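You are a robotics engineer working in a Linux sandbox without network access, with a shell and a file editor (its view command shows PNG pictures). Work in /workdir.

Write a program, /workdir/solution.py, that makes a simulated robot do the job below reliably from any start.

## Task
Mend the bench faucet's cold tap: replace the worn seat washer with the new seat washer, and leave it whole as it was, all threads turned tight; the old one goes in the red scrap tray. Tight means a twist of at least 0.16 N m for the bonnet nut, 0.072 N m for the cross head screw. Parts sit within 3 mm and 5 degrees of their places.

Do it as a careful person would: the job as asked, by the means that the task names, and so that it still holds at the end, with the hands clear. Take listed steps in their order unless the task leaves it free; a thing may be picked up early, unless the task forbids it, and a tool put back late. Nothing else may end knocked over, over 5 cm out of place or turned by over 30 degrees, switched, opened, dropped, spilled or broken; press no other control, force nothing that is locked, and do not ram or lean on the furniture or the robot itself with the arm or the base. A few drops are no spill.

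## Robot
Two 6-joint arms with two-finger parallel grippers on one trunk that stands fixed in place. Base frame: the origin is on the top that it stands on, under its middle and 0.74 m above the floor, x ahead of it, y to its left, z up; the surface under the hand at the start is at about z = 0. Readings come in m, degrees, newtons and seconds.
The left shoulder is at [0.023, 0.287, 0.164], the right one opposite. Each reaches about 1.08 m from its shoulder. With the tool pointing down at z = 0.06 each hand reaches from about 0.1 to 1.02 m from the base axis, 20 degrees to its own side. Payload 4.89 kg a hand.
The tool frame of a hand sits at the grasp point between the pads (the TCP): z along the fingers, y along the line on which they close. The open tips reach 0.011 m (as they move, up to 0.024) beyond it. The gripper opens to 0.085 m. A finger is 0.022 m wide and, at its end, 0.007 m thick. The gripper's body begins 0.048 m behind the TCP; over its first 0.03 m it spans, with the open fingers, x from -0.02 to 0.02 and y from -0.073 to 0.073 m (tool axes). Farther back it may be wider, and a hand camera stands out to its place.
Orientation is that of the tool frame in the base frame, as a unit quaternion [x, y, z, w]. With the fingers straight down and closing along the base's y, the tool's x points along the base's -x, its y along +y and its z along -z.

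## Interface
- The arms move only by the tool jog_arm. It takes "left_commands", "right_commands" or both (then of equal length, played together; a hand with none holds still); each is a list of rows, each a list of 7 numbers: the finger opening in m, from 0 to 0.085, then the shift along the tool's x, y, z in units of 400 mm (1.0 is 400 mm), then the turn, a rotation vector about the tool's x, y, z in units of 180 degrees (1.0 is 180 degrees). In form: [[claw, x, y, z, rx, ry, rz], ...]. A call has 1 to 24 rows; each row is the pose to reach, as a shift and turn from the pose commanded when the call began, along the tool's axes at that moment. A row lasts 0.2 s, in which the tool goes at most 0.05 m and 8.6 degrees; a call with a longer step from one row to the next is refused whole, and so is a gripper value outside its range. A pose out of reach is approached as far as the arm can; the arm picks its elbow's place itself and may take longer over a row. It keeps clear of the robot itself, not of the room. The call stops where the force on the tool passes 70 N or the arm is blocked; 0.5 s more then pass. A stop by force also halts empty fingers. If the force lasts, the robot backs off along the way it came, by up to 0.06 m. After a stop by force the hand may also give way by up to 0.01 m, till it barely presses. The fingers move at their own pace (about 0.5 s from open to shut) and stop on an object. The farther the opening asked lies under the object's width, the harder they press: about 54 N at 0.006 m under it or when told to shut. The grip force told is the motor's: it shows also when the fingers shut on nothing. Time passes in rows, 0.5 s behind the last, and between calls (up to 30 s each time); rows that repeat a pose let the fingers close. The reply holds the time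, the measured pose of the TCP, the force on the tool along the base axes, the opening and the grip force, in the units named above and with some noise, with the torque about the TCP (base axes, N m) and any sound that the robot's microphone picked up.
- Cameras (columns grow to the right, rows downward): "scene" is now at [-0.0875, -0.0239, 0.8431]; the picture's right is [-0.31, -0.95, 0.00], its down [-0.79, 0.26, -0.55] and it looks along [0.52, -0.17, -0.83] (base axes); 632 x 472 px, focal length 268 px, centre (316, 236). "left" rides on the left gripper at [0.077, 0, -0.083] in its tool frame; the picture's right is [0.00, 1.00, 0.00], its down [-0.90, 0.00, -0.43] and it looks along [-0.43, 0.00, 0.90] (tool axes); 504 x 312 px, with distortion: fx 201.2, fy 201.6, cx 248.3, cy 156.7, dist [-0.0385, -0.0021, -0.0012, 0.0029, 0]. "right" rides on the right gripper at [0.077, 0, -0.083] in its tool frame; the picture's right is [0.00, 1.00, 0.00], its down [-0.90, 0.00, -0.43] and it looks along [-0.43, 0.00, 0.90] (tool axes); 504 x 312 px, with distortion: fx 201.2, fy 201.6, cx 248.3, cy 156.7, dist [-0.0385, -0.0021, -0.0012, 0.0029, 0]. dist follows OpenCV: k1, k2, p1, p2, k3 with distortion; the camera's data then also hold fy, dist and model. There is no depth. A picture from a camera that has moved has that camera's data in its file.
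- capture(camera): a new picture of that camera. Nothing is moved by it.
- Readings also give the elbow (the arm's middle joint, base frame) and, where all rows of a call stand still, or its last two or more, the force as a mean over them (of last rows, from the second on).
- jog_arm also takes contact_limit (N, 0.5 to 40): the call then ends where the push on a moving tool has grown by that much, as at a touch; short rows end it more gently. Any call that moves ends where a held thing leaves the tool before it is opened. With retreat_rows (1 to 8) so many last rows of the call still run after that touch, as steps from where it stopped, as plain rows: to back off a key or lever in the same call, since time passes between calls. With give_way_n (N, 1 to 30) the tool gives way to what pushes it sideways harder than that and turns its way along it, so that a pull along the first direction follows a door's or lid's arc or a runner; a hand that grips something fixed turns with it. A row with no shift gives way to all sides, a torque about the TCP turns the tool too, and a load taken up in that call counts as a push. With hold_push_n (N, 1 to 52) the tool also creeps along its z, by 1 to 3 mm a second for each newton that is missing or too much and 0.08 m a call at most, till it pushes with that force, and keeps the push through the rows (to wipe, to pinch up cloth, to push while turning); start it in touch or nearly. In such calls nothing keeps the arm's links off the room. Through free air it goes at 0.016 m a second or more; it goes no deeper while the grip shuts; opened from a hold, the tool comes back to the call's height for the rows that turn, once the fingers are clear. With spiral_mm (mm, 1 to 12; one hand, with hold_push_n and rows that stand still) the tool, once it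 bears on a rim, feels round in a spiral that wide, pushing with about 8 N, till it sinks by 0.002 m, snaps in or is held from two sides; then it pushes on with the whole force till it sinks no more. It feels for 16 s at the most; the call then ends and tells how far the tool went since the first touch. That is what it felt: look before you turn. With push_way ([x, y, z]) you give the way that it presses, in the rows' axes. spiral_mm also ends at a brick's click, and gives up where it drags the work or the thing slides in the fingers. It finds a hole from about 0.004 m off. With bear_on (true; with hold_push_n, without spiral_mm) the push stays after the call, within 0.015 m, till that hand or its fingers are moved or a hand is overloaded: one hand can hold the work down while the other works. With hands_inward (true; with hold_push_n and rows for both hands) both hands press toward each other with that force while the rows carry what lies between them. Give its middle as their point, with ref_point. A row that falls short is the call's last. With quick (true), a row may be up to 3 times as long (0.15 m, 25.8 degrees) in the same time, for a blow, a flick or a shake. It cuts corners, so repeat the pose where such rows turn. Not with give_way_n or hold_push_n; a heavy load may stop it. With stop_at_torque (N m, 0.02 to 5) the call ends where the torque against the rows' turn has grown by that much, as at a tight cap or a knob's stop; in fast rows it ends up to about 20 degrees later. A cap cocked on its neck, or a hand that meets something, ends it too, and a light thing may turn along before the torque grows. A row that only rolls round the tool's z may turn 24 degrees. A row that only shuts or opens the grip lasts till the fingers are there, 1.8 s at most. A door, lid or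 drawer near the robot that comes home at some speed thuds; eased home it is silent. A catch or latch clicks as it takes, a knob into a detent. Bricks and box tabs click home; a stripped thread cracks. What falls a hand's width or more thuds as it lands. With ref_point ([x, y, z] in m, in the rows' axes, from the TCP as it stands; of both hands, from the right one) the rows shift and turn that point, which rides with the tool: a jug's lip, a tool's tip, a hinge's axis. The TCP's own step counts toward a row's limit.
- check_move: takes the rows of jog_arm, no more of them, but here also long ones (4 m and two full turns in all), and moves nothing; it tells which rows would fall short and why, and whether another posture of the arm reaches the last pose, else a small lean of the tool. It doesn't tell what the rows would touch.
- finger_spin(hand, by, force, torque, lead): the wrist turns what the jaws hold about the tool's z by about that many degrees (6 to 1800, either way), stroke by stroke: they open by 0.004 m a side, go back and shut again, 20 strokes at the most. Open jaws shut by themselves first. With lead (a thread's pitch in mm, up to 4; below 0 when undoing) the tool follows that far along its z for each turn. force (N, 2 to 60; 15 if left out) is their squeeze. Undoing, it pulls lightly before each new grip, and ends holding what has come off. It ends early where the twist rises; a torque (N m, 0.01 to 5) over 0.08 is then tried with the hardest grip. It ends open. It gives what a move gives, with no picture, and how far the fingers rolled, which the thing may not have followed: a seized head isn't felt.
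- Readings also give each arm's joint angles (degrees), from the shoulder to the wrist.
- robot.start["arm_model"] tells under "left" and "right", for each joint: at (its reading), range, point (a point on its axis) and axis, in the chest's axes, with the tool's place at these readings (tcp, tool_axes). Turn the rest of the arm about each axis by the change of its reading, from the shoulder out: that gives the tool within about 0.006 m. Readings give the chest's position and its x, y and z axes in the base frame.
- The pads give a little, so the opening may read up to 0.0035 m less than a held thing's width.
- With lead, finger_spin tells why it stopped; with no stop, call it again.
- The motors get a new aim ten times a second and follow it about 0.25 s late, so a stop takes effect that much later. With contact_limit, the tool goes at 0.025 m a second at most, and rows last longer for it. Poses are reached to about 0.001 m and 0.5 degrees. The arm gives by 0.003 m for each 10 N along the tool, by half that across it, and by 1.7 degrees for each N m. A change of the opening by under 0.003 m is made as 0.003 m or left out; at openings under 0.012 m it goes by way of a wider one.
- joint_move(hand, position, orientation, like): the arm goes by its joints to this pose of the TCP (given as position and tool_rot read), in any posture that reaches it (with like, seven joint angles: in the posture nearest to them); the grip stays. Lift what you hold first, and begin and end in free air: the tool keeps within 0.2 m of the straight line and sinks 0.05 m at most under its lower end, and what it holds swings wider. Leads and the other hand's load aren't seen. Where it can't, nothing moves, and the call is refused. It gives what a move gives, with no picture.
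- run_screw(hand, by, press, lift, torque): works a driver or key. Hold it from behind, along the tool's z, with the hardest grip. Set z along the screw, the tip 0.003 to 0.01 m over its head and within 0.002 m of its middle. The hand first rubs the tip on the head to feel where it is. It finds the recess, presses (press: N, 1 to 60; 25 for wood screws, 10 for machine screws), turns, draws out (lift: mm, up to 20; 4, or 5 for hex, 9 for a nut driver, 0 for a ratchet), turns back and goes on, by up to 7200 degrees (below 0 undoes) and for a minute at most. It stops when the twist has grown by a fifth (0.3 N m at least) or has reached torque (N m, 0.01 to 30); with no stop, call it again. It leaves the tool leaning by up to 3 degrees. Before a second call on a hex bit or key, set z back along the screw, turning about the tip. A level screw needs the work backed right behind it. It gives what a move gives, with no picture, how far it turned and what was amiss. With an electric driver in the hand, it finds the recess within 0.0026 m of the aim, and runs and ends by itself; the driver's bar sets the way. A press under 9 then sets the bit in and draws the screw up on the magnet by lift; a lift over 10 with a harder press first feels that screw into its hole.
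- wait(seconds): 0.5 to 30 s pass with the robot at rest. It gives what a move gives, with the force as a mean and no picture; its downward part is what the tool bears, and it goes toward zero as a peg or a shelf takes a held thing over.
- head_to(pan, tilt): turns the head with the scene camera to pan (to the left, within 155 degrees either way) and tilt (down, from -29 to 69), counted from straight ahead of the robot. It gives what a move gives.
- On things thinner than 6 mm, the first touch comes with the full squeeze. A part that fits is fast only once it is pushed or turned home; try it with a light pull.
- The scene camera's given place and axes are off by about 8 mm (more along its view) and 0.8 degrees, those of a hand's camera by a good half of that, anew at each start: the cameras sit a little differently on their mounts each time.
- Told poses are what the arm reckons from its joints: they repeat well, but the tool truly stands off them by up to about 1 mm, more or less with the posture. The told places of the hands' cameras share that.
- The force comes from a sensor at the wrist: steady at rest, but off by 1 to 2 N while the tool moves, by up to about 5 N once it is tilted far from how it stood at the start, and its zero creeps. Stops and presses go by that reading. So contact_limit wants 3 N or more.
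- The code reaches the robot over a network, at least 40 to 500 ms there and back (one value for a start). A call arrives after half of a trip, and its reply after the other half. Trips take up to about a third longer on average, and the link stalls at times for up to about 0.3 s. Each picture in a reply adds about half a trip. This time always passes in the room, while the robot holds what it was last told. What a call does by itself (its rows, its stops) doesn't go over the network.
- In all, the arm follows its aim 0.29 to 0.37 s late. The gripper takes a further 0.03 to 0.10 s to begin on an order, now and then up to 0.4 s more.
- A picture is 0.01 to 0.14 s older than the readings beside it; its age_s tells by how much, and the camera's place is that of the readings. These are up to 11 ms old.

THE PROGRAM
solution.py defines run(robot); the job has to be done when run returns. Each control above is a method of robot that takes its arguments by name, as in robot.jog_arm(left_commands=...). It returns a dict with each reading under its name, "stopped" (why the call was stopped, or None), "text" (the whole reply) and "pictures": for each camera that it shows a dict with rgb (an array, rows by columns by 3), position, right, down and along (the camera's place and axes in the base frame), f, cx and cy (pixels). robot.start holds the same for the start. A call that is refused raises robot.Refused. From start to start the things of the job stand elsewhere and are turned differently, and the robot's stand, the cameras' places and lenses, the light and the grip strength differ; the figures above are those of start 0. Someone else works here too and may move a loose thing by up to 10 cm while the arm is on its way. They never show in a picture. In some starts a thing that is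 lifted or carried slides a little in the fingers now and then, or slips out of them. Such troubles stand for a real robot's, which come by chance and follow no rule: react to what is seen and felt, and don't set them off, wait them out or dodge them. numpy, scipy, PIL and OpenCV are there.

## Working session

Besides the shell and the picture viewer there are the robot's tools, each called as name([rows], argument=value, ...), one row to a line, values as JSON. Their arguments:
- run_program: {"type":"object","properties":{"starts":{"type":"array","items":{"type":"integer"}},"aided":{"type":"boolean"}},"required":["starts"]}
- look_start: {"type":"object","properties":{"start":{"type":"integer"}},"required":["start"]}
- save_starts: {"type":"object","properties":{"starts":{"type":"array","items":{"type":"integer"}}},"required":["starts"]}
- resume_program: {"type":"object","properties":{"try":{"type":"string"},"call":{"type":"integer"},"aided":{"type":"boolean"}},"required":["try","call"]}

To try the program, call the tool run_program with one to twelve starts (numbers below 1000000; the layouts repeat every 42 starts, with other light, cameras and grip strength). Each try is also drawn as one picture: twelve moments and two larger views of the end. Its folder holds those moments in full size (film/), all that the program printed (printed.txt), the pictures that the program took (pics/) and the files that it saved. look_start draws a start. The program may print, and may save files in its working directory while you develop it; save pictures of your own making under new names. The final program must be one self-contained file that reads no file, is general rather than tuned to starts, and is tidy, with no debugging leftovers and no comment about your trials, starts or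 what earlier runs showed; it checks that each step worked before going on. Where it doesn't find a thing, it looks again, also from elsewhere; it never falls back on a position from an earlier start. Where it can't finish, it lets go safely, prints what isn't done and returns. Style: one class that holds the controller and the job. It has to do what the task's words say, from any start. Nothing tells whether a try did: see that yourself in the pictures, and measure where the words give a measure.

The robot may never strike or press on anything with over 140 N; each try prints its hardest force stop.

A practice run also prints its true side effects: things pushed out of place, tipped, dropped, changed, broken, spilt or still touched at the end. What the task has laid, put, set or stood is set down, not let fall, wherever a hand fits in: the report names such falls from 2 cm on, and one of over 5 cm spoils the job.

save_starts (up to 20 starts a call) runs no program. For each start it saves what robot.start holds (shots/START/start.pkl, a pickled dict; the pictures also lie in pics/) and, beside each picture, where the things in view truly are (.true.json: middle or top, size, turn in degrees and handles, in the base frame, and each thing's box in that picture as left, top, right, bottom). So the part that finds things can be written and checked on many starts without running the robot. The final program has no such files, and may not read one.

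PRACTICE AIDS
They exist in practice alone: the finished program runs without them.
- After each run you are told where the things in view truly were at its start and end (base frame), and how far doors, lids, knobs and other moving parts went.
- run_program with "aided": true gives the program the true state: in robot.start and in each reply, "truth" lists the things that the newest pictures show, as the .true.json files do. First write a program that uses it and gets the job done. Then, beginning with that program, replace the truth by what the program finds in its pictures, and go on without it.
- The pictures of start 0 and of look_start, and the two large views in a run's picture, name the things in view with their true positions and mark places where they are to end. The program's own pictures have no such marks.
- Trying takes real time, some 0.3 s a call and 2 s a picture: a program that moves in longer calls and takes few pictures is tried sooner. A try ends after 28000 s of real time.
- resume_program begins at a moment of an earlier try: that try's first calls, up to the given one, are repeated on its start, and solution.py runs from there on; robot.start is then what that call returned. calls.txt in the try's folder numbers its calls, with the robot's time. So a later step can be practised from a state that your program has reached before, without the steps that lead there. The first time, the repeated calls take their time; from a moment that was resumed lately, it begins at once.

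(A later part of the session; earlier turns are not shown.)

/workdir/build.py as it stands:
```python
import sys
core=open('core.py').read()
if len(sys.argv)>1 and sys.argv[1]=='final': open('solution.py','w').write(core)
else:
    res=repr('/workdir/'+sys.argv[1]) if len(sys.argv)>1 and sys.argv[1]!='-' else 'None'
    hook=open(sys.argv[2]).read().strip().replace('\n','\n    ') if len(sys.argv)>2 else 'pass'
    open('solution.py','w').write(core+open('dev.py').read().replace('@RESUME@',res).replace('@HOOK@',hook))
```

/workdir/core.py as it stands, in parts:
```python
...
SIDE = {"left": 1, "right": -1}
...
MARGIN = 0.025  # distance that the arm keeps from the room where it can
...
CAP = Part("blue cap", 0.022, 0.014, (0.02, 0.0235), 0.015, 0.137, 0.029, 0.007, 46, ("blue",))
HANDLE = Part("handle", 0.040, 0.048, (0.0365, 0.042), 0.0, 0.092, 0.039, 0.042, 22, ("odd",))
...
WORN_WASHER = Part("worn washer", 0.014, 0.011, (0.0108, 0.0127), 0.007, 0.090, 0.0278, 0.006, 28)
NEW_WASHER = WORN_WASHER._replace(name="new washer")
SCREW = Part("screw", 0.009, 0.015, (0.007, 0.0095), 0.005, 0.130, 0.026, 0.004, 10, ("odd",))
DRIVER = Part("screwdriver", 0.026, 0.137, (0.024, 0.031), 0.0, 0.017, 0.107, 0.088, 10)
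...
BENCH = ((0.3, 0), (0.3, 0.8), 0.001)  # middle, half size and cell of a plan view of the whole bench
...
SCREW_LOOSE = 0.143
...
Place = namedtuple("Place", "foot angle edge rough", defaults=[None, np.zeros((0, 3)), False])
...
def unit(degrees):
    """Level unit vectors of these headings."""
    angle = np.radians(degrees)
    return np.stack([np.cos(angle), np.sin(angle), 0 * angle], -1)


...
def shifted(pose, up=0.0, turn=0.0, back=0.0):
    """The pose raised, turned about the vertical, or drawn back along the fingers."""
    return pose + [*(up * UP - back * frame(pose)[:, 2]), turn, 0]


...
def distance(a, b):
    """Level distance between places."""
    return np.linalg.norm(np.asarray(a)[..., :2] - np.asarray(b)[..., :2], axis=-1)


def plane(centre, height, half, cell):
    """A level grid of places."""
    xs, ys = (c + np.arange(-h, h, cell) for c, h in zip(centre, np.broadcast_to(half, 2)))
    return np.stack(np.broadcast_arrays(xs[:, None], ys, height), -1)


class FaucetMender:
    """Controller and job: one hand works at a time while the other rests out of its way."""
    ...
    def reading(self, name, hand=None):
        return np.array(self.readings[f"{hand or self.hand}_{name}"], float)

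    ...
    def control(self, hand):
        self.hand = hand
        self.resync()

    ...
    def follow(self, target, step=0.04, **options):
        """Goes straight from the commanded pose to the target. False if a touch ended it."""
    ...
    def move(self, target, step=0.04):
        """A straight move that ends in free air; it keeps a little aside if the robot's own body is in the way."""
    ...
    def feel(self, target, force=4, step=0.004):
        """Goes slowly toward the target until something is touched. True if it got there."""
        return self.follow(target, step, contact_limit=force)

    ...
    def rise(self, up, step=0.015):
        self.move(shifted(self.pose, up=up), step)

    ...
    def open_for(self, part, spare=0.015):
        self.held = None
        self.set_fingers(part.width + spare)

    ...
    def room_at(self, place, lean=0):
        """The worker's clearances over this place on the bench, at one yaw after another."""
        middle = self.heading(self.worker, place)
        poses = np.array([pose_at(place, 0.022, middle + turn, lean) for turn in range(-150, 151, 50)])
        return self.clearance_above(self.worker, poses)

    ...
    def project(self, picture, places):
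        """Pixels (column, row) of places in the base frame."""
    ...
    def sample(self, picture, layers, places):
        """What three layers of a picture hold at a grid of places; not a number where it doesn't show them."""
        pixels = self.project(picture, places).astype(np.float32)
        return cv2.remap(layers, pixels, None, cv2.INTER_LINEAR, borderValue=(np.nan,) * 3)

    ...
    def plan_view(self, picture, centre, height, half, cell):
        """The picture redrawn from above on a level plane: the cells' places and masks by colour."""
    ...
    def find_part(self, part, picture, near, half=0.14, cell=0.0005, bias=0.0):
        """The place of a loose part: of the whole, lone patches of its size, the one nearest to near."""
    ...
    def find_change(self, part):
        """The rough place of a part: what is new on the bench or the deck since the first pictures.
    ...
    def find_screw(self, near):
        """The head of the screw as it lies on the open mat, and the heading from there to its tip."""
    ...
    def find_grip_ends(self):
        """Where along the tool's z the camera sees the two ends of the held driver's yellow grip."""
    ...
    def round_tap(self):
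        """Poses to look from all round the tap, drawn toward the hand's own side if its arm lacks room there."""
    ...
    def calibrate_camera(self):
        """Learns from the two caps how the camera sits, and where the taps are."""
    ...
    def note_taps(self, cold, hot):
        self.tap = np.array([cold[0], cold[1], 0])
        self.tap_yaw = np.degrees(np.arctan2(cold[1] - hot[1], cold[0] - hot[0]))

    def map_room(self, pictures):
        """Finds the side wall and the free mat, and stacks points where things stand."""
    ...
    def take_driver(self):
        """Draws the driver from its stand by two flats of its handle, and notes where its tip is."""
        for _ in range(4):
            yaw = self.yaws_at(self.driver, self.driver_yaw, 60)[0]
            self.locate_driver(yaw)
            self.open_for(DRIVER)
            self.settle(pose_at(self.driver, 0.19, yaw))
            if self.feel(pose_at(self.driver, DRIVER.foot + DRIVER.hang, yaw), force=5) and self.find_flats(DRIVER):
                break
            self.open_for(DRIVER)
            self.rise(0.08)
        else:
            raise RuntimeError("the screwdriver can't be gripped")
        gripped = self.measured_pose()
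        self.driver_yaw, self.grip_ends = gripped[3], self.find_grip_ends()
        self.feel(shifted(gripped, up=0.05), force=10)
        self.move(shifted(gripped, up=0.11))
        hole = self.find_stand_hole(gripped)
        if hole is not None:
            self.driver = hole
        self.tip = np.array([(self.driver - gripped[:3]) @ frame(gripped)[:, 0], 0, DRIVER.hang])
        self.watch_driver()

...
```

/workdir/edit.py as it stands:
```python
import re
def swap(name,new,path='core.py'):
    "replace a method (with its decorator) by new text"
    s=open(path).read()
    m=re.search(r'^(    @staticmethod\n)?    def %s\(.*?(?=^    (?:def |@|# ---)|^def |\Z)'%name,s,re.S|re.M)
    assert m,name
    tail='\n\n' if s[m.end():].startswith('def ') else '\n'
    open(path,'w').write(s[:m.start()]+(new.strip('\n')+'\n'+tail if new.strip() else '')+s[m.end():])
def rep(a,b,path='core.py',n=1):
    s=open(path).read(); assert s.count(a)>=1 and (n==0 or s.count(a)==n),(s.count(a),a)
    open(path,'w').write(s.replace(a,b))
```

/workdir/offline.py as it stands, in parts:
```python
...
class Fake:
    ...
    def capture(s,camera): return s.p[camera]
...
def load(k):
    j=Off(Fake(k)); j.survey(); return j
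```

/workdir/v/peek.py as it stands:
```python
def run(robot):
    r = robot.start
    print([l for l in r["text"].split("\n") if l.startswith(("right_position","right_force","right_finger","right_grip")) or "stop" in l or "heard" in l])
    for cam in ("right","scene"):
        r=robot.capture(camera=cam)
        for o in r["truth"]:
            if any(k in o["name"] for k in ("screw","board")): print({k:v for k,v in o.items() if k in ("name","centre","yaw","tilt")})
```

View /workdir/v/a.png

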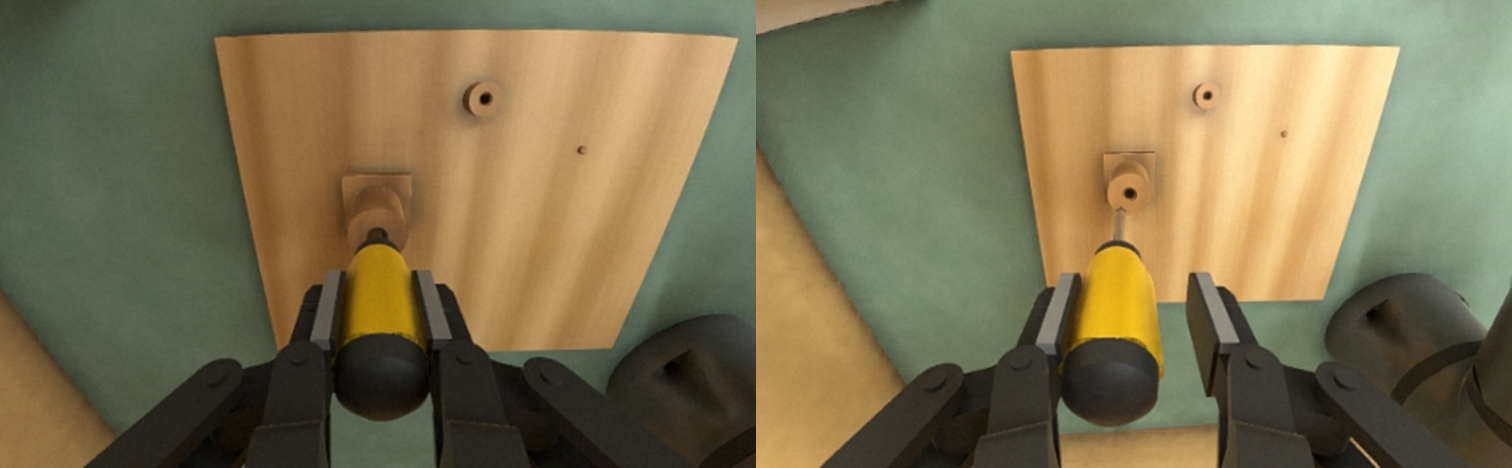

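```bash
cd /workdir && grep -H "moved.*screwdriver" runs/0*/x_log.txt | cut -c1-120; cat > v/t.py <<'E'


def run(robot):
    import pickle
    np.set_printoptions(suppress=True, precision=4, linewidth=150)
    robot.start.setdefault("arm_model", pickle.load(open("/workdir/shots/0/start.pkl","rb"))["arm_model"])
    job = FaucetMender(robot)
    job.control("right")
    def show(tag):
        r = robot.capture(camera="right")
        print(tag, job.reading("position"), job.reading("force"), job.reading("torque"), job.reading("finger_gap"), job.find_grip_ends(), [(o["centre"], o["yaw"], o["tilt"]) for o in r["truth"] if "driver" in o["name"] or "board" in o["name"]])
    show("start")
    @BODY@
E
python - <<'E'
body='''job.open_for(DRIVER); show("open")
job.rise(0.015); show("up")
job.feel(shifted(job.pose, up=-0.015), force=10); show("down")
for _ in range(4):
    job.follow(shifted(job.pose, up=-0.0015)); show("deeper")
job.rise(0.02); show("up")
job.rise(0.05); show("up")'''
open('/workdir/solution.py','w').write(open('/workdir/core.py').read()+open('/workdir/v/t.py').read().replace('@BODY@',body.replace('\n','\n    ')))
E
```

```text
runs/048_start28/x_log.txt:   ~moved 312 short cross screwdriver [0.351, 0.155, 0.085] -> [0.343, 0.152, 0.085] yaw -95.
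runs/048_start28/x_log.txt:   ~moved 320 short cross screwdriver [0.343, 0.152, 0.086] -> [0.362, 0.15, 0.085] yaw -96.0
runs/048_start29/x_log.txt:   ~moved 258 short cross screwdriver [0.29, -0.107, 0.212] -> [0.282, -0.122, 0.209] yaw 34.
runs/048_start66/x_log.txt:   ~moved 323 short cross screwdriver [0.345, -0.223, 0.212] -> [0.323, -0.231, 0.209] yaw -8
runs/048_start66/x_log.txt:   ~moved 324 short cross screwdriver [0.323, -0.231, 0.209] -> [0.31, -0.228, 0.204] yaw -15
runs/048_start66/x_log.txt:   ~moved 325 short cross screwdriver [0.31, -0.228, 0.204] -> [0.283, -0.216, 0.054] yaw -25
runs/050_start64/x_log.txt:   ~moved 409 short cross screwdriver [0.312, -0.16, 0.214] -> [0.387, -0.127, 0.015] yaw -83
runs/050_start65/x_log.txt:   ~moved 433 short cross screwdriver [0.373, 0.232, 0.254] -> [0.404, 0.23, 0.013] yaw -99.0
runs/050_start67/x_log.txt:   ~moved 428 short cross screwdriver [0.425, 0.373, 0.086] -> [0.355, 0.072, 0.013] yaw -90.
runs/050_start69/x_log.txt:   ~moved 447 short cross screwdriver [0.258, -0.195, 0.214] -> [0.367, -0.202, 0.013] yaw -9
runs/050_start71/x_log.txt:   ~moved 481 short cross screwdriver [0.377, 0.158, 0.253] -> [0.404, 0.227, 0.022] yaw -91.
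runs/050_start74/x_log.txt:   ~moved 429 short cross screwdriver [0.314, 0.105, 0.213] -> [0.407, 0.115, 0.041] yaw -99.
```

resume_program(try="086_start152", call=215, aided=true)

```text
start 152: the program ran to its end; ended at 404 s after 29 calls; force stops 0; side effects: none; picture: runs/090_start152/film.png
truly, at the start (base frame, m): bench faucet middle [0.232, -0.098, 0.077], turned -110.0 degrees; fluted cold handle middle [0.241, -0.156, 0.116], turned -110.0 degrees; blue button cap middle [0.241, -0.156, 0.144], turned -110.0 degrees; scrap top [0.275, -0.349, 0.004], turned -108.0 degrees; faucet leaflet middle [0.565, -0.17, 0.133], turned -92.0 degrees; red scrap tray middle [0.275, -0.349, 0.011], turned -108.0 degrees; red shop towel middle [0.273, -0.674, 0.018], its own corners [[0.229, -0.665, 0.001], [0.193, -0.732, 0.015], [0.312, -0.822, 0.003], [0.291, -0.547, 0.001]], 33% lying open; short cross screwdriver middle [0.344, 0.201, 0.086], turned -96.0 degrees
truly, at the end (base frame, m): bench faucet middle [0.232, -0.098, 0.077], turned -110.0 degrees; fluted cold handle middle [0.241, -0.156, 0.116], turned -110.0 degrees; short cross screwdriver middle [0.344, 0.201, 0.086], turned -99.0 degrees; faucet parts board middle [0.285, 0.227, 0.03], turned -97.0 degrees; faucet leaflet middle [0.565, -0.17, 0.133], turned -92.0 degrees
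start [0.342  0.2004 0.1289] [ 0.  -0.2  0.5] [ 0.02 -0.02 -0.01] 0.026 [-0.0178  0.0372] [([0.342, 0.2, 0.086], -97.0, 0), ([0.285, 0.227, 0.03], -97.0, 0)]
open [0.342  0.2004 0.1289] [ 0.1 -0.3  0.4] [0.06 0.   0.  ] 0.0408 [-0.0208  0.0344] [([0.344, 0.201, 0.086], -99.0, 3), ([0.285, 0.227, 0.03], -97.0, 0)]
up [0.3421 0.2001 0.1439] [ 0.3 -0.1 -0.4] [ 0.03  0.05 -0.03] 0.0408 [-0.0049  0.0498] [([0.344, 0.201, 0.086], -99.0, 3), ([0.285, 0.227, 0.03], -97.0, 0)]
down [0.342  0.2003 0.1289] [0.1 0.1 0.3] [0.   0.01 0.  ] 0.0408 [-0.021  0.034] [([0.344, 0.201, 0.086], -99.0, 3), ([0.285, 0.227, 0.03], -97.0, 0)]
deeper [0.3418 0.2    0.127 ] [0.1 0.1 0.7] [-0.01  0.03  0.  ] 0.0408 [-0.0228  0.0321] [([0.344, 0.201, 0.086], -99.0, 3), ([0.285, 0.227, 0.03], -97.0, 0)]
deeper [0.3418 0.2001 0.126 ] [0.1 0.  0.4] [ 0.02  0.01 -0.01] 0.0408 [-0.0239  0.031 ] [([0.344, 0.201, 0.086], -99.0, 3), ([0.285, 0.227, 0.03], -97.0, 0)]
deeper [0.342  0.2003 0.1241] [-0.2 -0.1  0.4] [ 0.03 -0.03 -0.01] 0.0408 [-0.0261  0.0289] [([0.344, 0.201, 0.086], -99.0, 3), ([0.285, 0.227, 0.03], -97.0, 0)]
deeper [0.3419 0.2002 0.1231] [-0.2 -0.1  0.3] [ 0.04 -0.03 -0.01] 0.0408 [-0.027   0.0278] [([0.344, 0.201, 0.086], -99.0, 3), ([0.285, 0.227, 0.03], -97.0, 0)]
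up [0.342  0.2002 0.143 ] [0.  0.1 0. ] [ 0.   -0.01 -0.03] 0.0408 [-0.0061  0.0486] [([0.344, 0.201, 0.086], -99.0, 3), ([0.285, 0.227, 0.03], -97.0, 0)]
up [0.3416 0.2002 0.1931] [ 0.1  0.1 -0.3] [ 0.01  0.01 -0.02] 0.0408 [-0.0057  0.005 ] [([0.344, 0.201, 0.086], -99.0, 3), ([0.285, 0.227, 0.03], -97.0, 0)]
```

```bash
cd /workdir && python build.py final && cmp core.py solution.py
```

```text
(no output)
```

```bash
cd /workdir && cat > v/mk.py <<'E'
import sys
body=sys.stdin.read().strip()
open('/workdir/solution.py','w').write(open('/workdir/core.py').read()+open('/workdir/v/t.py').read().replace('@BODY@',body.replace('\n','\n    ')))
E
python v/mk.py <<'E'
job.gap["right"] = 0.041
job.rise(0.015); show("up")
job.feel(shifted(job.pose, up=-0.015), force=10); show("down")
for _ in range(4):
    job.follow(shifted(job.pose, up=-0.0015)); show("deeper")
job.rise(0.02); show("up")
job.rise(0.05); show("up")
E
```

```text
(no output)
```

resume_program(try="086_start152", call=216, aided=true)

```text
start 152: the program ran to its end; ended at 403 s after 26 calls; force stops 0; side effects: none; picture: runs/091_start152/film.png
truly, at the start (base frame, m): bench faucet middle [0.232, -0.098, 0.077], turned -110.0 degrees; fluted cold handle middle [0.241, -0.156, 0.116], turned -110.0 degrees; blue button cap middle [0.241, -0.156, 0.144], turned -110.0 degrees; scrap top [0.275, -0.349, 0.004], turned -108.0 degrees; faucet leaflet middle [0.565, -0.17, 0.133], turned -92.0 degrees; red scrap tray middle [0.275, -0.349, 0.011], turned -108.0 degrees; red shop towel middle [0.273, -0.674, 0.018], its own corners [[0.229, -0.665, 0.001], [0.193, -0.732, 0.015], [0.312, -0.822, 0.003], [0.291, -0.547, 0.001]], 33% lying open; short cross screwdriver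 middle [0.344, 0.201, 0.086], turned -96.0 degrees
truly, at the end (base frame, m): bench faucet middle [0.232, -0.098, 0.077], turned -110.0 degrees; fluted cold handle middle [0.241, -0.156, 0.116], turned -110.0 degrees; short cross screwdriver middle [0.346, 0.199, 0.086], turned -97.0 degrees; faucet parts board middle [0.287, 0.226, 0.03], turned -96.0 degrees; faucet leaflet middle [0.565, -0.17, 0.133], turned -92.0 degrees
start [0.3421 0.2003 0.1287] [ 0.  -0.3 -0.4] [0.06 0.02 0.  ] 0.0408 [-0.021   0.0341] [([0.347, 0.199, 0.088], -97.0, 3), ([0.287, 0.226, 0.03], -96.0, 0)]
up [0.3421 0.2    0.1438] [-0.5  0.  -1.4] [ 0.03 -0.05 -0.02] 0.0408 [-0.0208  0.0339] [([0.347, 0.199, 0.103], -97.0, 2), ([0.287, 0.226, 0.03], -96.0, 0)]
down [0.3419 0.2003 0.1288] [-0.2 -0.2 -0.4] [0.05 0.   0.  ] 0.0408 [-0.021   0.0341] [([0.347, 0.199, 0.088], -97.0, 3), ([0.287, 0.226, 0.03], -96.0, 0)]
deeper [0.3419 0.2005 0.1275] [-0.2 -0.1 -0.4] [ 0.05 -0.01 -0.01] 0.0408 [-0.0209  0.0341] [([0.347, 0.199, 0.086], -97.0, 3), ([0.287, 0.226, 0.03], -96.0, 0)]
deeper [0.3419 0.2003 0.1259] [-0.2  0.   0.3] [ 0.02 -0.03  0.  ] 0.0408 [-0.0221  0.0331] [([0.347, 0.199, 0.086], -97.0, 3), ([0.287, 0.226, 0.03], -96.0, 0)]
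deeper [0.3417 0.2003 0.1246] [0.2 0.  0.3] [ 0.02  0.02 -0.01] 0.0408 [-0.0231  0.0319] [([0.347, 0.199, 0.086], -97.0, 3), ([0.287, 0.226, 0.03], -96.0, 0)]
deeper [0.3416 0.2004 0.1227] [0.  0.  0.2] [ 0.01 -0.01 -0.01] 0.0408 [-0.0254  0.0297] [([0.347, 0.199, 0.086], -97.0, 3), ([0.287, 0.226, 0.03], -96.0, 0)]
up [0.342  0.2005 0.1428] [-0.1  0.3 -0.7] [-0.01 -0.01 -0.03] 0.0408 [-0.0023  0.052 ] [([0.346, 0.199, 0.086], -97.0, 2), ([0.287, 0.226, 0.03], -96.0, 0)]
up [0.3416 0.2003 0.1928] [ 0.1  0.1 -0.2] [ 0.   -0.01 -0.03] 0.0408 [-0.0057  0.0065] [([0.346, 0.199, 0.086], -97.0, 2), ([0.287, 0.226, 0.03], -96.0, 0)]
```

```bash
cd /workdir && python build.py final && cmp core.py solution.py
```

```text
(no output)
```

```bash
cd /workdir && cat > /tmp/e.py <<'E'
import sys; sys.path.insert(0,'/workdir')
from edit import *
rep('''                    self.open_for(DRIVER)
                    self.rise(0.07)
                    return
                self.rise(0.008)
        raise RuntimeError("the screwdriver doesn't go into its stand")
''','''                    return self.leave_driver()
                self.rise(0.008)
        raise RuntimeError("the screwdriver doesn't go into its stand")

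    def leave_driver(self):
        """Lets go of the driver. As it may cling to a pad, the fingers slide along it until it is seen to stay."""
        self.open_for(DRIVER)
        released = self.pose
        for slide in (0.006, 0.008, 0.01):
            self.feel(shifted(released, up=-slide))
            self.move(shifted(released, up=0.015), step=0.015)
            if (self.find_grip_ends() - self.grip_ends).max() > 0.007:
                return self.rise(0.055)
        raise RuntimeError("the screwdriver clings to a finger")
''')
E
python /tmp/e.py; awk 'length>120' core.py
cat > v/s152.py <<'E'
import sys,glob,os; sys.path.insert(0,'.')
from v.load import *
from PIL import ImageDraw
d='runs/086_start152/pics/'
job=load('runs/082_start137/x_ck11.pkl'); job.camera_error={}; job.tint={}; job.loose={}; job.first_pictures={}
P=lambda n,h='right': pic(job,d+'%03d_%s'%(n,h))
pics=[P(4),P(9,'left')]
first=lambda f: next(r for r in map(f,pics) if r is not None)
job.note_taps(*first(job.find_caps)); job.tray=first(job.find_tray); job.driver=first(job.find_driver); job.map_room(pics)
job.loose[NEW_WASHER]=first(lambda p: job.find_part(NEW_WASHER,p,*BENCH))
job.hand=job.worker='right'
def feed(ns): job.look_round=lambda poses:[{**P(n),'pose':None} for n in ns]
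feed((18,21,25,29,31,35,38,42)); job.calibrate_camera()
job.loose={CAP:Place(np.array([0.37,-0.419,0])),WORN_WASHER:Place(np.array([0.29,-0.35,0]))}
screw=np.array([0.143,-0.479,0.004])
if __name__=='__main__':
    t=[]
    for n in (713,716,719,722,724,727,730,733,1042,1046,1050,1054,1058,1062,1068,1072,1076,1080):
        p=P(n); im=np.nan_to_num(job.sample(p,p['rgb'].astype(np.float32),plane(screw,0.004,0.06,0.0005))).astype(np.uint8)[:240,:240]
        im=Image.fromarray(im.copy()); ImageDraw.Draw(im).text((2,2),str(n),fill=(255,255,0)); t.append(np.array(im))
        L=job.sample(p,p['layers'],plane(screw,0.004,0.015,0.001))
        print(n,job.project(p,screw).round(),np.nanmin(L,(0,1)),np.nanmedian(L,(0,1)),np.nanmax(L,(0,1)),job.find_part(SCREW,p,*BENCH))
    a=np.vstack([np.hstack(t[i:i+6]) for i in (0,6,12)])
    b=np.vstack([np.hstack([cv2.resize(P(n)['rgb'],(480,297)) for n in ns]) for ns in ((739,808,930),(1119,1293,1490))])
    Image.fromarray(np.vstack([a,b])).save('v/a.png')
E
python -W ignore v/s152.py | cut -c1-200
```

```text
713 [424.  87.] [-0.013 -0.002 -0.08 ] [0.005 0.033 0.213] [0.19  0.089 0.493] None
716 [ 232. -147.] [nan nan nan] [nan nan nan] [nan nan nan] None
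719 [ 85. 114.] [-0.017 -0.004 -0.314] [ 0.001  0.026 -0.007] [0.138 0.095 0.289] None
722 [259. 228.] [-0.007  0.02  -0.154] [0.008 0.031 0.031] [0.103 0.083 0.223] None
724 [261. 260.] [-0.006  0.011 -0.31 ] [ 0.007  0.028 -0.012] [0.117 0.085 0.303] None
727 [ 44. 130.] [-0.026 -0.012 -0.325] [-0.     0.027  0.114] [0.185 0.081 0.401] None
730 [ 219. -276.] [nan nan nan] [nan nan nan] [nan nan nan] None
733 [472.  95.] [-0.019 -0.022 -0.409] [0.006 0.03  0.153] [0.198 0.086 0.426] None
1042 [147.  41.] [-0.014  0.021 -0.471] [0.002 0.038 0.055] [0.114 0.079 0.236] None
1046 [121.  11.] [-0.013  0.016 -0.346] [0.002 0.04  0.129] [0.121 0.099 0.359] None
1050 [-11.  41.] [nan nan nan] [nan nan nan] [nan nan nan] None
1054 [148.  69.] [-0.018  0.017 -0.191] [0.003 0.037 0.079] [0.134 0.088 0.376] None
1058 [ 35. -12.] [nan nan nan] [nan nan nan] [nan nan nan] None
1062 [102. 118.] [-0.017 -0.003 -0.302] [0.005 0.036 0.039] [0.105 0.073 0.228] None
1068 [187. -55.] [nan nan nan] [nan nan nan] [nan nan nan] None
1072 [ 46. -43.] [nan nan nan] [nan nan nan] [nan nan nan] None
1076 [-93. -40.] [nan nan nan] [nan nan nan] [nan nan nan] None
1080 [65. 63.] [-0.019  0.015 -0.255] [0.001 0.033 0.192] [0.138 0.072 0.457] None
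```

View /workdir/v/a.png

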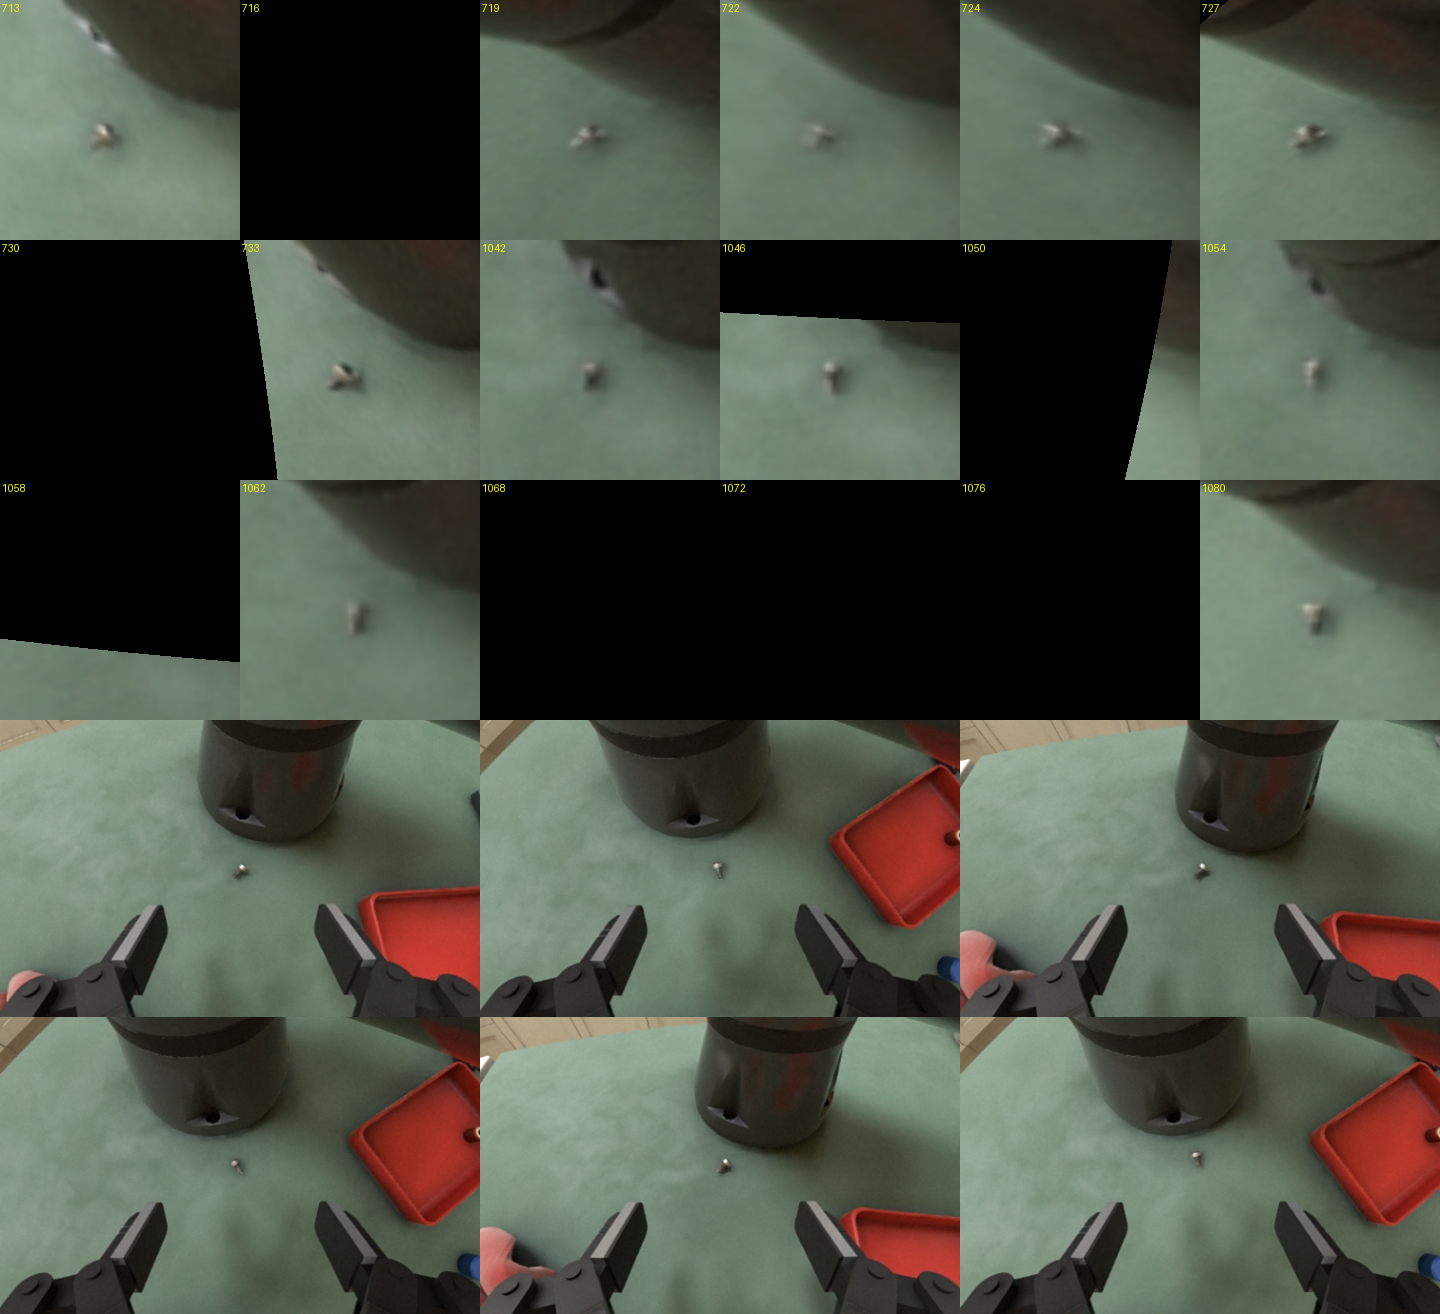

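```bash
cd /workdir && sed -n '672,694p;740,760p;795,802p' runs/086_start152/calls.txt | tr '\n' ';' | sed 's/ s jog_arm//g'; python - <<'E'
import sys; sys.path.insert(0,'.')
from v.s152 import *
import pickle
d0=pickle.load(open('runs/082_start137/x_ck11.pkl','rb'))
print(d0.keys())
E
cp v/peek.py solution.py; sed -i 's/"right_position",/"right_position","right_tool","right hand",/' solution.py v/peek.py
```

```text
672 1184.4 s capture;673 1185.7 s check_move;674 1185.9 s check_move;675 1189.4;676 1192.8;677 1194.7;678 1194.9 s capture;679 1195.5 s check_move;680 1197.6;681 1199.1;682 1200.4;683 1204.3;684 1206.2;685 1208.1;686 1210.0;687 1211.3;688 1212.2 s check_move;689 1213.7;690 1215.4;691 1218.9;692 1222.2;693 1222.4 s capture;694 1224.7;740 1254.3 s check_move;741 1254.5 s check_move;742 1254.7 s check_move;743 1258.6;744 1262.6;745 1264.5;746 1264.7 s capture;747 1265.3 s check_move;748 1265.6 s check_move;749 1265.8 s check_move;750 1266.0 s check_move;751 1266.2 s check_move;752 1266.4 s check_move;753 1266.7 s check_move;754 1266.9 s check_move;755 1267.1 s check_move;756 1267.3 s check_move;757 1267.5 s check_move;758 1267.7 s check_move;759 1268.0 s check_move;760 1268.2 s check_move;795 1290.3;796 1291.1 s check_move;797 1292.7;798 1294.3;799 1298.4;800 1302.1;801 1302.3 s capture;802 1304.5;dict_keys(['base', 'hand', 'worker', 'gap', 'pose', 'aim', 'held', 'tint', 'camera_error', 'first_pictures', 'tap', 'tap_yaw', 'tray', 'driver', 'driver_yaw', 'wall', 'room', 'mat', 'off_mat', 'free', 'passed', 'axis_touches', 'loose', 'parked', 'fitted_yaw', 'dropped', 'misses', 'tip', 'grip_ends', 'screw_level', 'todo', 'n', 'true'])
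```

save_starts(starts=[152])

```text
shots/152: start.pkl, pics/000_scene.true.json, pics/000_right.true.json, pics/000_left.true.json
```

```bash
cd /workdir && python -W ignore - <<'E'
import sys; sys.path.insert(0,'.')
from v.s152 import *
st=pickle.load(open('shots/152/start.pkl','rb'))
job.base={h:np.array(st["chest position"])+st["arm_model"][h]["point"][0] for h in SIDE}
print(job.base, distance(job.base['right'],screw))
job.free=[s for s in job.mat if distance(s,job.tap)<0.55 and job.room_at(s).min()>MARGIN]
job.parked={}; job.dropped=[HANDLE]; job.screw_level=SCREW_LOOSE
for p,pose in zip(job.first_pictures['right'],job.round_tap()):
    down,along=p['down'],p['along']; x=-0.9*down-0.43*along; z=0.9*along-0.43*down
    tcp=p['position']-0.077*x/np.linalg.norm(x)+0.083*z/np.linalg.norm(z); print(pose,tcp); p['pose']=np.r_[tcp,pose[3:]]
d={k:v for k,v in job.__dict__.items() if k not in ("robot","readings","lookout_shifts","true") and not callable(v)}
d["tray"]=tuple(d["tray"]); d["loose"]={p.name:tuple(v) for p,v in d["loose"].items()}; d["dropped"]=[p.name for p in d["dropped"]]
d["first_pictures"]={h:[{k:v.astype(np.float16) if k=="layers" else {a.name:b.foot for a,b in v.items()} if k=="loose" else v for k,v in p.items() if k!="rgb"} for p in ps] for h,ps in d["first_pictures"].items()}
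d.update(held=None,todo=4,n=672,true={}); pickle.dump(d,open('v/ck152.pkl','wb'))
E
cat > v/h.py <<'E'
job.loose[SCREW] = Place(np.array([0.141, -0.477, 0]), rough=True)
def stop(*a): raise RuntimeError("one attempt")
job.search_part = stop
job.todo[:] = [("screw", "take_screw", ())]
E
python build.py v/ck152.pkl v/h.py
```

```text
{'left': array([0.06 , 0.42 , 0.164]), 'right': array([ 0.06 , -0.42 ,  0.164])} 0.10177529169695364
[  0.241  -0.156   0.33  159.662   0.   ] [ 0.237 -0.152  0.331]
[ 0.241 -0.156  0.33  69.662  0.   ] [ 0.237 -0.152  0.331]
[  0.241  -0.156   0.33  -20.338   0.   ] [ 0.237 -0.152  0.331]
[   0.241   -0.156    0.33  -110.338    0.   ] [ 0.237 -0.152  0.33 ]
[   0.241   -0.156    0.23  -110.338    0.   ] [ 0.237 -0.152  0.23 ]
[  0.241  -0.156   0.23  -20.338   0.   ] [ 0.237 -0.152  0.23 ]
[ 0.241 -0.156  0.23  69.662  0.   ] [ 0.237 -0.152  0.23 ]
[  0.241  -0.156   0.23  159.662   0.   ] [ 0.238 -0.152  0.23 ]
```

resume_program(try="086_start152", call=672, aided=true)

```text
start 152: the program ran to its end; ended at 1176 s after 9 calls; force stops 0; side effects: none; picture: runs/093_start152/film.png
truly, at the start (base frame, m): bench faucet middle [0.232, -0.098, 0.077], turned -110.0 degrees; fluted cold handle middle [0.241, -0.156, 0.116], turned -110.0 degrees; blue button cap middle [0.241, -0.156, 0.144], turned -110.0 degrees; scrap top [0.275, -0.349, 0.004], turned -108.0 degrees; faucet leaflet middle [0.565, -0.17, 0.133], turned -92.0 degrees; red scrap tray middle [0.275, -0.349, 0.011], turned -108.0 degrees; red shop towel middle [0.273, -0.674, 0.018], its own corners [[0.229, -0.665, 0.001], [0.193, -0.732, 0.015], [0.312, -0.822, 0.003], [0.291, -0.547, 0.001]], 33% lying open; short cross screwdriver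 middle [0.344, 0.201, 0.086], turned -96.0 degrees
truly, at the end (base frame, m): bench faucet middle [0.231, -0.098, 0.077], turned -111.0 degrees; fluted cold handle middle [0.321, -0.49, 0.024], turned -110.0 degrees; cold stem cartridge middle [0.241, -0.156, 0.114], turned -122.0 degrees; bonnet nut middle [0.405, -0.572, 0.014], turned -19.0 degrees; worn seat washer middle [0.306, -0.314, 0.01], turned 173.0 degrees; scrap top [0.277, -0.346, 0.004], turned -107.0 degrees
Stopped: no hand can reach the screw. Not done: screw.
   !! 681 right hand out of reach, approached as far as the arm can: row 1 (row 1: the arm would meet the robot's body; short by 0.0 m and 3.0 degrees)
```

```bash
cd /workdir && python build.py final && cmp core.py solution.py; cut -c1-230 runs/092_start152/x_log.txt | grep -v "check: short" | head -70;  grep -c "check: short" runs/092_start152/x_log.txt
```

```text
cut: runs/092_start152/x_log.txt: No such file or directory
grep: runs/092_start152/x_log.txt: No such file or directory
```

```bash
cd /workdir; ls runs | tail -5; cut -c1-250 runs/093_start152/x_log.txt; tail -12 runs/093_start152/calls.txt; diff <(head -672 runs/086_start152/calls.txt) <(head -672 runs/093_start152/calls.txt) | head
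```

```text
088_start152
089_start152
090_start152
091_start152
093_start152
673 check: short reaches<route<plan_grip<grip_loose<take_screw | right hand would fall short: row 1, 2, 3, 12 (row 1: the arm would meet the robot's body; short by 0.0 m and 3.0 degrees; another posture of the arm reaches the last pose)
674 check: short reaches<route<plan_grip<grip_loose<take_screw | right hand would fall short: row 1, 2, 3, 12, 13, 14, 15 (row 1: the arm would meet the robot's body; short by 0.0 m and 3.0 degrees; another posture of the arm reaches the last pose)
675 check: short reaches<route<plan_grip<grip_loose<take_screw | right hand would fall short: row 1, 2, 3, 11, 12, 13, 14, 15 (row 1: the arm would meet the robot's body; short by 0.0 m and 3.0 degrees; no clear posture reaches the last pose from her
676 check: short reaches<route<plan_grip<grip_loose<take_screw | right hand would fall short: row 1, 2, 3, 10, 11, 12, 13, 14, 15 (row 1: the arm would meet the robot's body; short by 0.0 m and 3.0 degrees; no clear posture reaches the last pose from
677 check: short reaches<route<plan_grip<grip_loose<take_screw | right hand would fall short: row 1, 2, 3, 11, 12, 13, 14, 15 (row 1: the arm would meet the robot's body; short by 0.0 m and 3.0 degrees; no clear posture reaches the last pose from her
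678 check: short reaches<route<plan_grip<grip_loose<take_screw | right hand would fall short: row 1, 2, 3, 9, 10, 11, 12, 13, 14, 15 (row 1: the arm would meet the robot's body; short by 0.0 m and 3.0 degrees; no clear posture reaches the last pose f
679 check: short reaches<route<plan_grip<grip_loose<take_screw | right hand would fall short: row 1, 2, 3, 9, 10, 11, 12, 13, 14, 15 (row 1: the arm would meet the robot's body; short by 0.0 m and 3.0 degrees; no clear posture reaches the last pose f
680 1174.6 r   -64.1   -66.3  549.2  194.2   6.3 F  -0.3   0.7  -0.4 Tz -0.03 g 84.8  0N set_fingers<let_go_safely  
681 1175.7 r   -64.1   -66.2  549.2  194.2   6.3 F  -0.2   0.8  -0.3 Tz -0.03 g 84.8  0N feel<let_go_safely  
   !! 681 right hand out of reach, approached as far as the arm can: row 1 (row 1: the arm would meet the robot's body; short by 0.0 m and 3.0 degrees)
670 1169.4 s jog_arm
671 1170.7 s jog_arm
672 1170.9 s capture
673 1171.5 s check_move
674 1171.7 s check_move
675 1171.9 s check_move
676 1172.2 s check_move
677 1172.4 s check_move
678 1172.6 s check_move
679 1172.9 s check_move
680 1174.6 s jog_arm
681 1175.7 s jog_arm
233,235c233,235
< 233 419.7 s jog_arm
< 234 421.6 s jog_arm
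< 235 423.5 s jog_arm
---
> 233 419.6 s jog_arm
> 234 421.5 s jog_arm
> 235 423.4 s jog_arm
237,238c237,238
< 237 425.7 s jog_arm
```

```bash
cd /workdir && cat hook_slip.py; ls *.py; ls runs | grep -E "^07[5-9]" | head -30; grep -l "take_screw" runs/0*/x_log.txt; grep -h "find_screw\|find_part screw\|find_change screw" runs/079*/x_log.txt | cut -c1-200 | head -20; ls runs/079*/ runs/077*/
```

```text
rng = np.random.default_rng(SEED + int(1e4 * abs(robot.start["left_position"][0] + robot.start["right_position"][1])))
pool = [CAP, NUT, CARTRIDGE, CAP, NUT, CARTRIDGE, NEW_WASHER, WORN_WASHER, HANDLE]
targets = {pool[k] for k in rng.choice(len(pool), 2, replace=False)}
plain_jog = job.jog
def slip_jog(rows, **o):
    rows = np.array(rows, float); part = job.held
    if part in targets and np.abs(rows[-1, 1:3]).max() * 0.4 > 0.05 and rng.random() < (0.6 if part is not WORN_WASHER else 1):
        targets.remove(part)
        k = int(rng.integers(len(rows) - 1)); rows = rows[:k + 2]; rows[k:, 0] = job.reading("finger_gap") + 0.005
        job.readings = spy.jog_arm(**{job.hand + "_commands": rows.tolist()}, **o); job.resync()
        job.held = None; job.gap[job.hand] = rows[-1, 0]
        spy.say("   practice drop", spy.n, part.name, job.pose[:3].round(3), "from tap %.3f" % distance(job.pose, job.tap))
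        raise Dropped(part)
    return plain_jog(rows, **o)
job.jog = slip_jog
build.py
cap.py
core.py
data.py
dev.py
edit.py
geo.py
hook1.py
hook2.py
hook3.py
hook4.py
hook5.py
hook6.py
hook7.py
hook_data.py
hook_drop.py
hook_reach.py
hook_slip.py
lib0.py
mont.py
offline.py
probe_reach.py
proto.py
reach.py
replay.py
solution.py
t1.py
t2.py
t3.py
t4.py
tab.py
why.py
075_start105
076_start110
076_start111
076_start112
076_start113
076_start114
076_start115
076_start116
076_start117
076_start118
076_start119
076_start120
076_start121
077_start120
078_start120
079_start120
runs/052_start1/x_log.txt
runs/052_start2/x_log.txt
runs/052_start3/x_log.txt
runs/054_start3/x_log.txt
runs/055_start3/x_log.txt
runs/056_start2/x_log.txt
runs/057_start1/x_log.txt
runs/058_start5/x_log.txt
runs/072_start9/x_log.txt
runs/078_start120/x_log.txt
runs/079_start120/x_log.txt
runs/093_start152/x_log.txt
   ~find_part screw None true [0.433, 0.229, 0.004] tilt 77 yaw 162.0
   ~find_part screw None true [0.433, 0.229, 0.004] tilt 77 yaw 162.0
   ~find_part screw None true [0.433, 0.229, 0.004] tilt 77 yaw 162.0
   ~find_part screw None true [0.433, 0.229, 0.004] tilt 77 yaw 162.0
   ~find_part screw None true [0.433, 0.229, 0.004] tilt 77 yaw 162.0
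   ~find_part screw None true [0.433, 0.229, 0.004] tilt 77 yaw 162.0
   ~find_part screw None true [0.433, 0.229, 0.004] tilt 77 yaw 162.0
   ~find_part screw None true [0.433, 0.229, 0.004] tilt 77 yaw 162.0
   ~find_part screw None true [0.433, 0.229, 0.004] tilt 77 yaw 162.0
   ~find_part screw None true [0.433, 0.229, 0.004] tilt 77 yaw 162.0
   ~find_change screw [0.4366 0.2296 0.    ] angle 0 n=0 err 3.5 true [0.436, 0.233, 0.004] tilt 77 yaw 144.0
   ~find_part screw [0.4374 0.2305 0.    ] angle 135 n=0 err 2.9 true [0.436, 0.233, 0.004] tilt 77 yaw 144.0
724 capture snap<find_screw<take_screw<replace_screw<refit_handle
   ~find_screw screw [0.4412 0.2154 0.    ] angle -41 n=0 err 5.2 true [0.444, 0.211, 0.004] tilt 77 yaw 55.0
730 capture snap<find_screw<take_screw<replace_screw<refit_handle
   ~find_screw screw [0.4432 0.2116 0.    ] angle -24 n=0 err 1.0 true [0.444, 0.211, 0.004] tilt 77 yaw 55.0
733 capture snap<find_screw<take_screw<replace_screw<refit_handle
   ~find_screw screw [0.4434 0.212  0.    ] angle -30 n=0 err 1.2 true [0.444, 0.211, 0.004] tilt 77 yaw 55.0
runs/077_start120/:
calls.txt
film.png
printed.txt
solution.py
x_ck106.pkl
x_ck129.pkl
x_ck147.pkl
x_ck7.pkl
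x_log.txt

runs/079_start120/:
calls.txt
film.png
printed.txt
solution.py
x_ck758.pkl
x_ck875.pkl
x_ck911.pkl
x_ck914.pkl
x_log.txt
```

```bash
cd /workdir && cat > v/s152b.py <<'E'
import sys; sys.path.insert(0,'.')
from v.s152 import *
st=pickle.load(open('shots/152/start.pkl','rb'))
job.base={h:np.array(st["chest position"])+st["arm_model"][h]["point"][0] for h in SIDE}
feed((713,716,719,722,724,727,730,733)); rough=job.find_change(SCREW); print(rough.foot)
t=[]
for n in (739,808,930,1119,1293,1490):
    p=P(n); a=job.find_part(SCREW,p,rough.foot); b=job.find_screw(rough.foot)
    down,along=p['down'],p['along']; z=0.9*along-0.43*down
    print(n,'lean %.0f yaw %.0f'%(np.degrees(np.arccos(-z[2]/np.linalg.norm(z))),np.degrees(np.arctan2(-z[1],-z[0]))),a and (a.foot,a.angle),b and (b.foot,b.angle))
    v=job.plan_view(p,rough.foot,0.004,0.025,0.0002)
    im=np.nan_to_num(job.sample(p,p['rgb'].astype(np.float32),v['places'])).astype(np.uint8)[:250,:250].copy()
    px=lambda f: tuple(int(c) for c in ((f-v['places'][0,0])[1::-1]/0.0002))
    cv2.circle(im,px(rough.foot),3,(255,0,0),-1)
    if a: cv2.circle(im,px(a.foot),3,(0,0,255),-1)
    if b: cv2.arrowedLine(im,px(b.foot),px(b.foot+0.012*unit(b.angle)),(255,255,0),1)
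    m=np.dstack([v['odd'],v['warm']>np.median(v['warm'])+0.12,v['warm']>np.median(v['warm'])+0.08])[:250,:250].astype(np.uint8)*255
    t.append(np.vstack([im,m]))
Image.fromarray(np.hstack(t)).save('v/a.png')
E
python -W ignore v/s152b.py
```

```text
[ 0.151 -0.486  0.   ]
739 lean 45 yaw -20 None (array([ 0.148, -0.482,  0.   ]), np.float64(-61.52705479428118))
808 lean 35 yaw -50 None (array([ 0.147, -0.482,  0.   ]), np.float64(-38.40363672504398))
930 lean 55 yaw -10 None (array([ 0.146, -0.48 ,  0.   ]), np.float64(-52.60465394175367))
1119 lean 35 yaw -50 None (array([ 0.145, -0.483,  0.   ]), np.float64(-14.17323367162033))
1293 lean 55 yaw -10 (array([ 0.147, -0.478,  0.   ]), 135.0) (array([ 0.146, -0.477,  0.   ]), np.float64(-54.38487808373546))
1490 lean 35 yaw -50 None (array([ 0.141, -0.477,  0.   ]), np.float64(-37.639961483029026))
```

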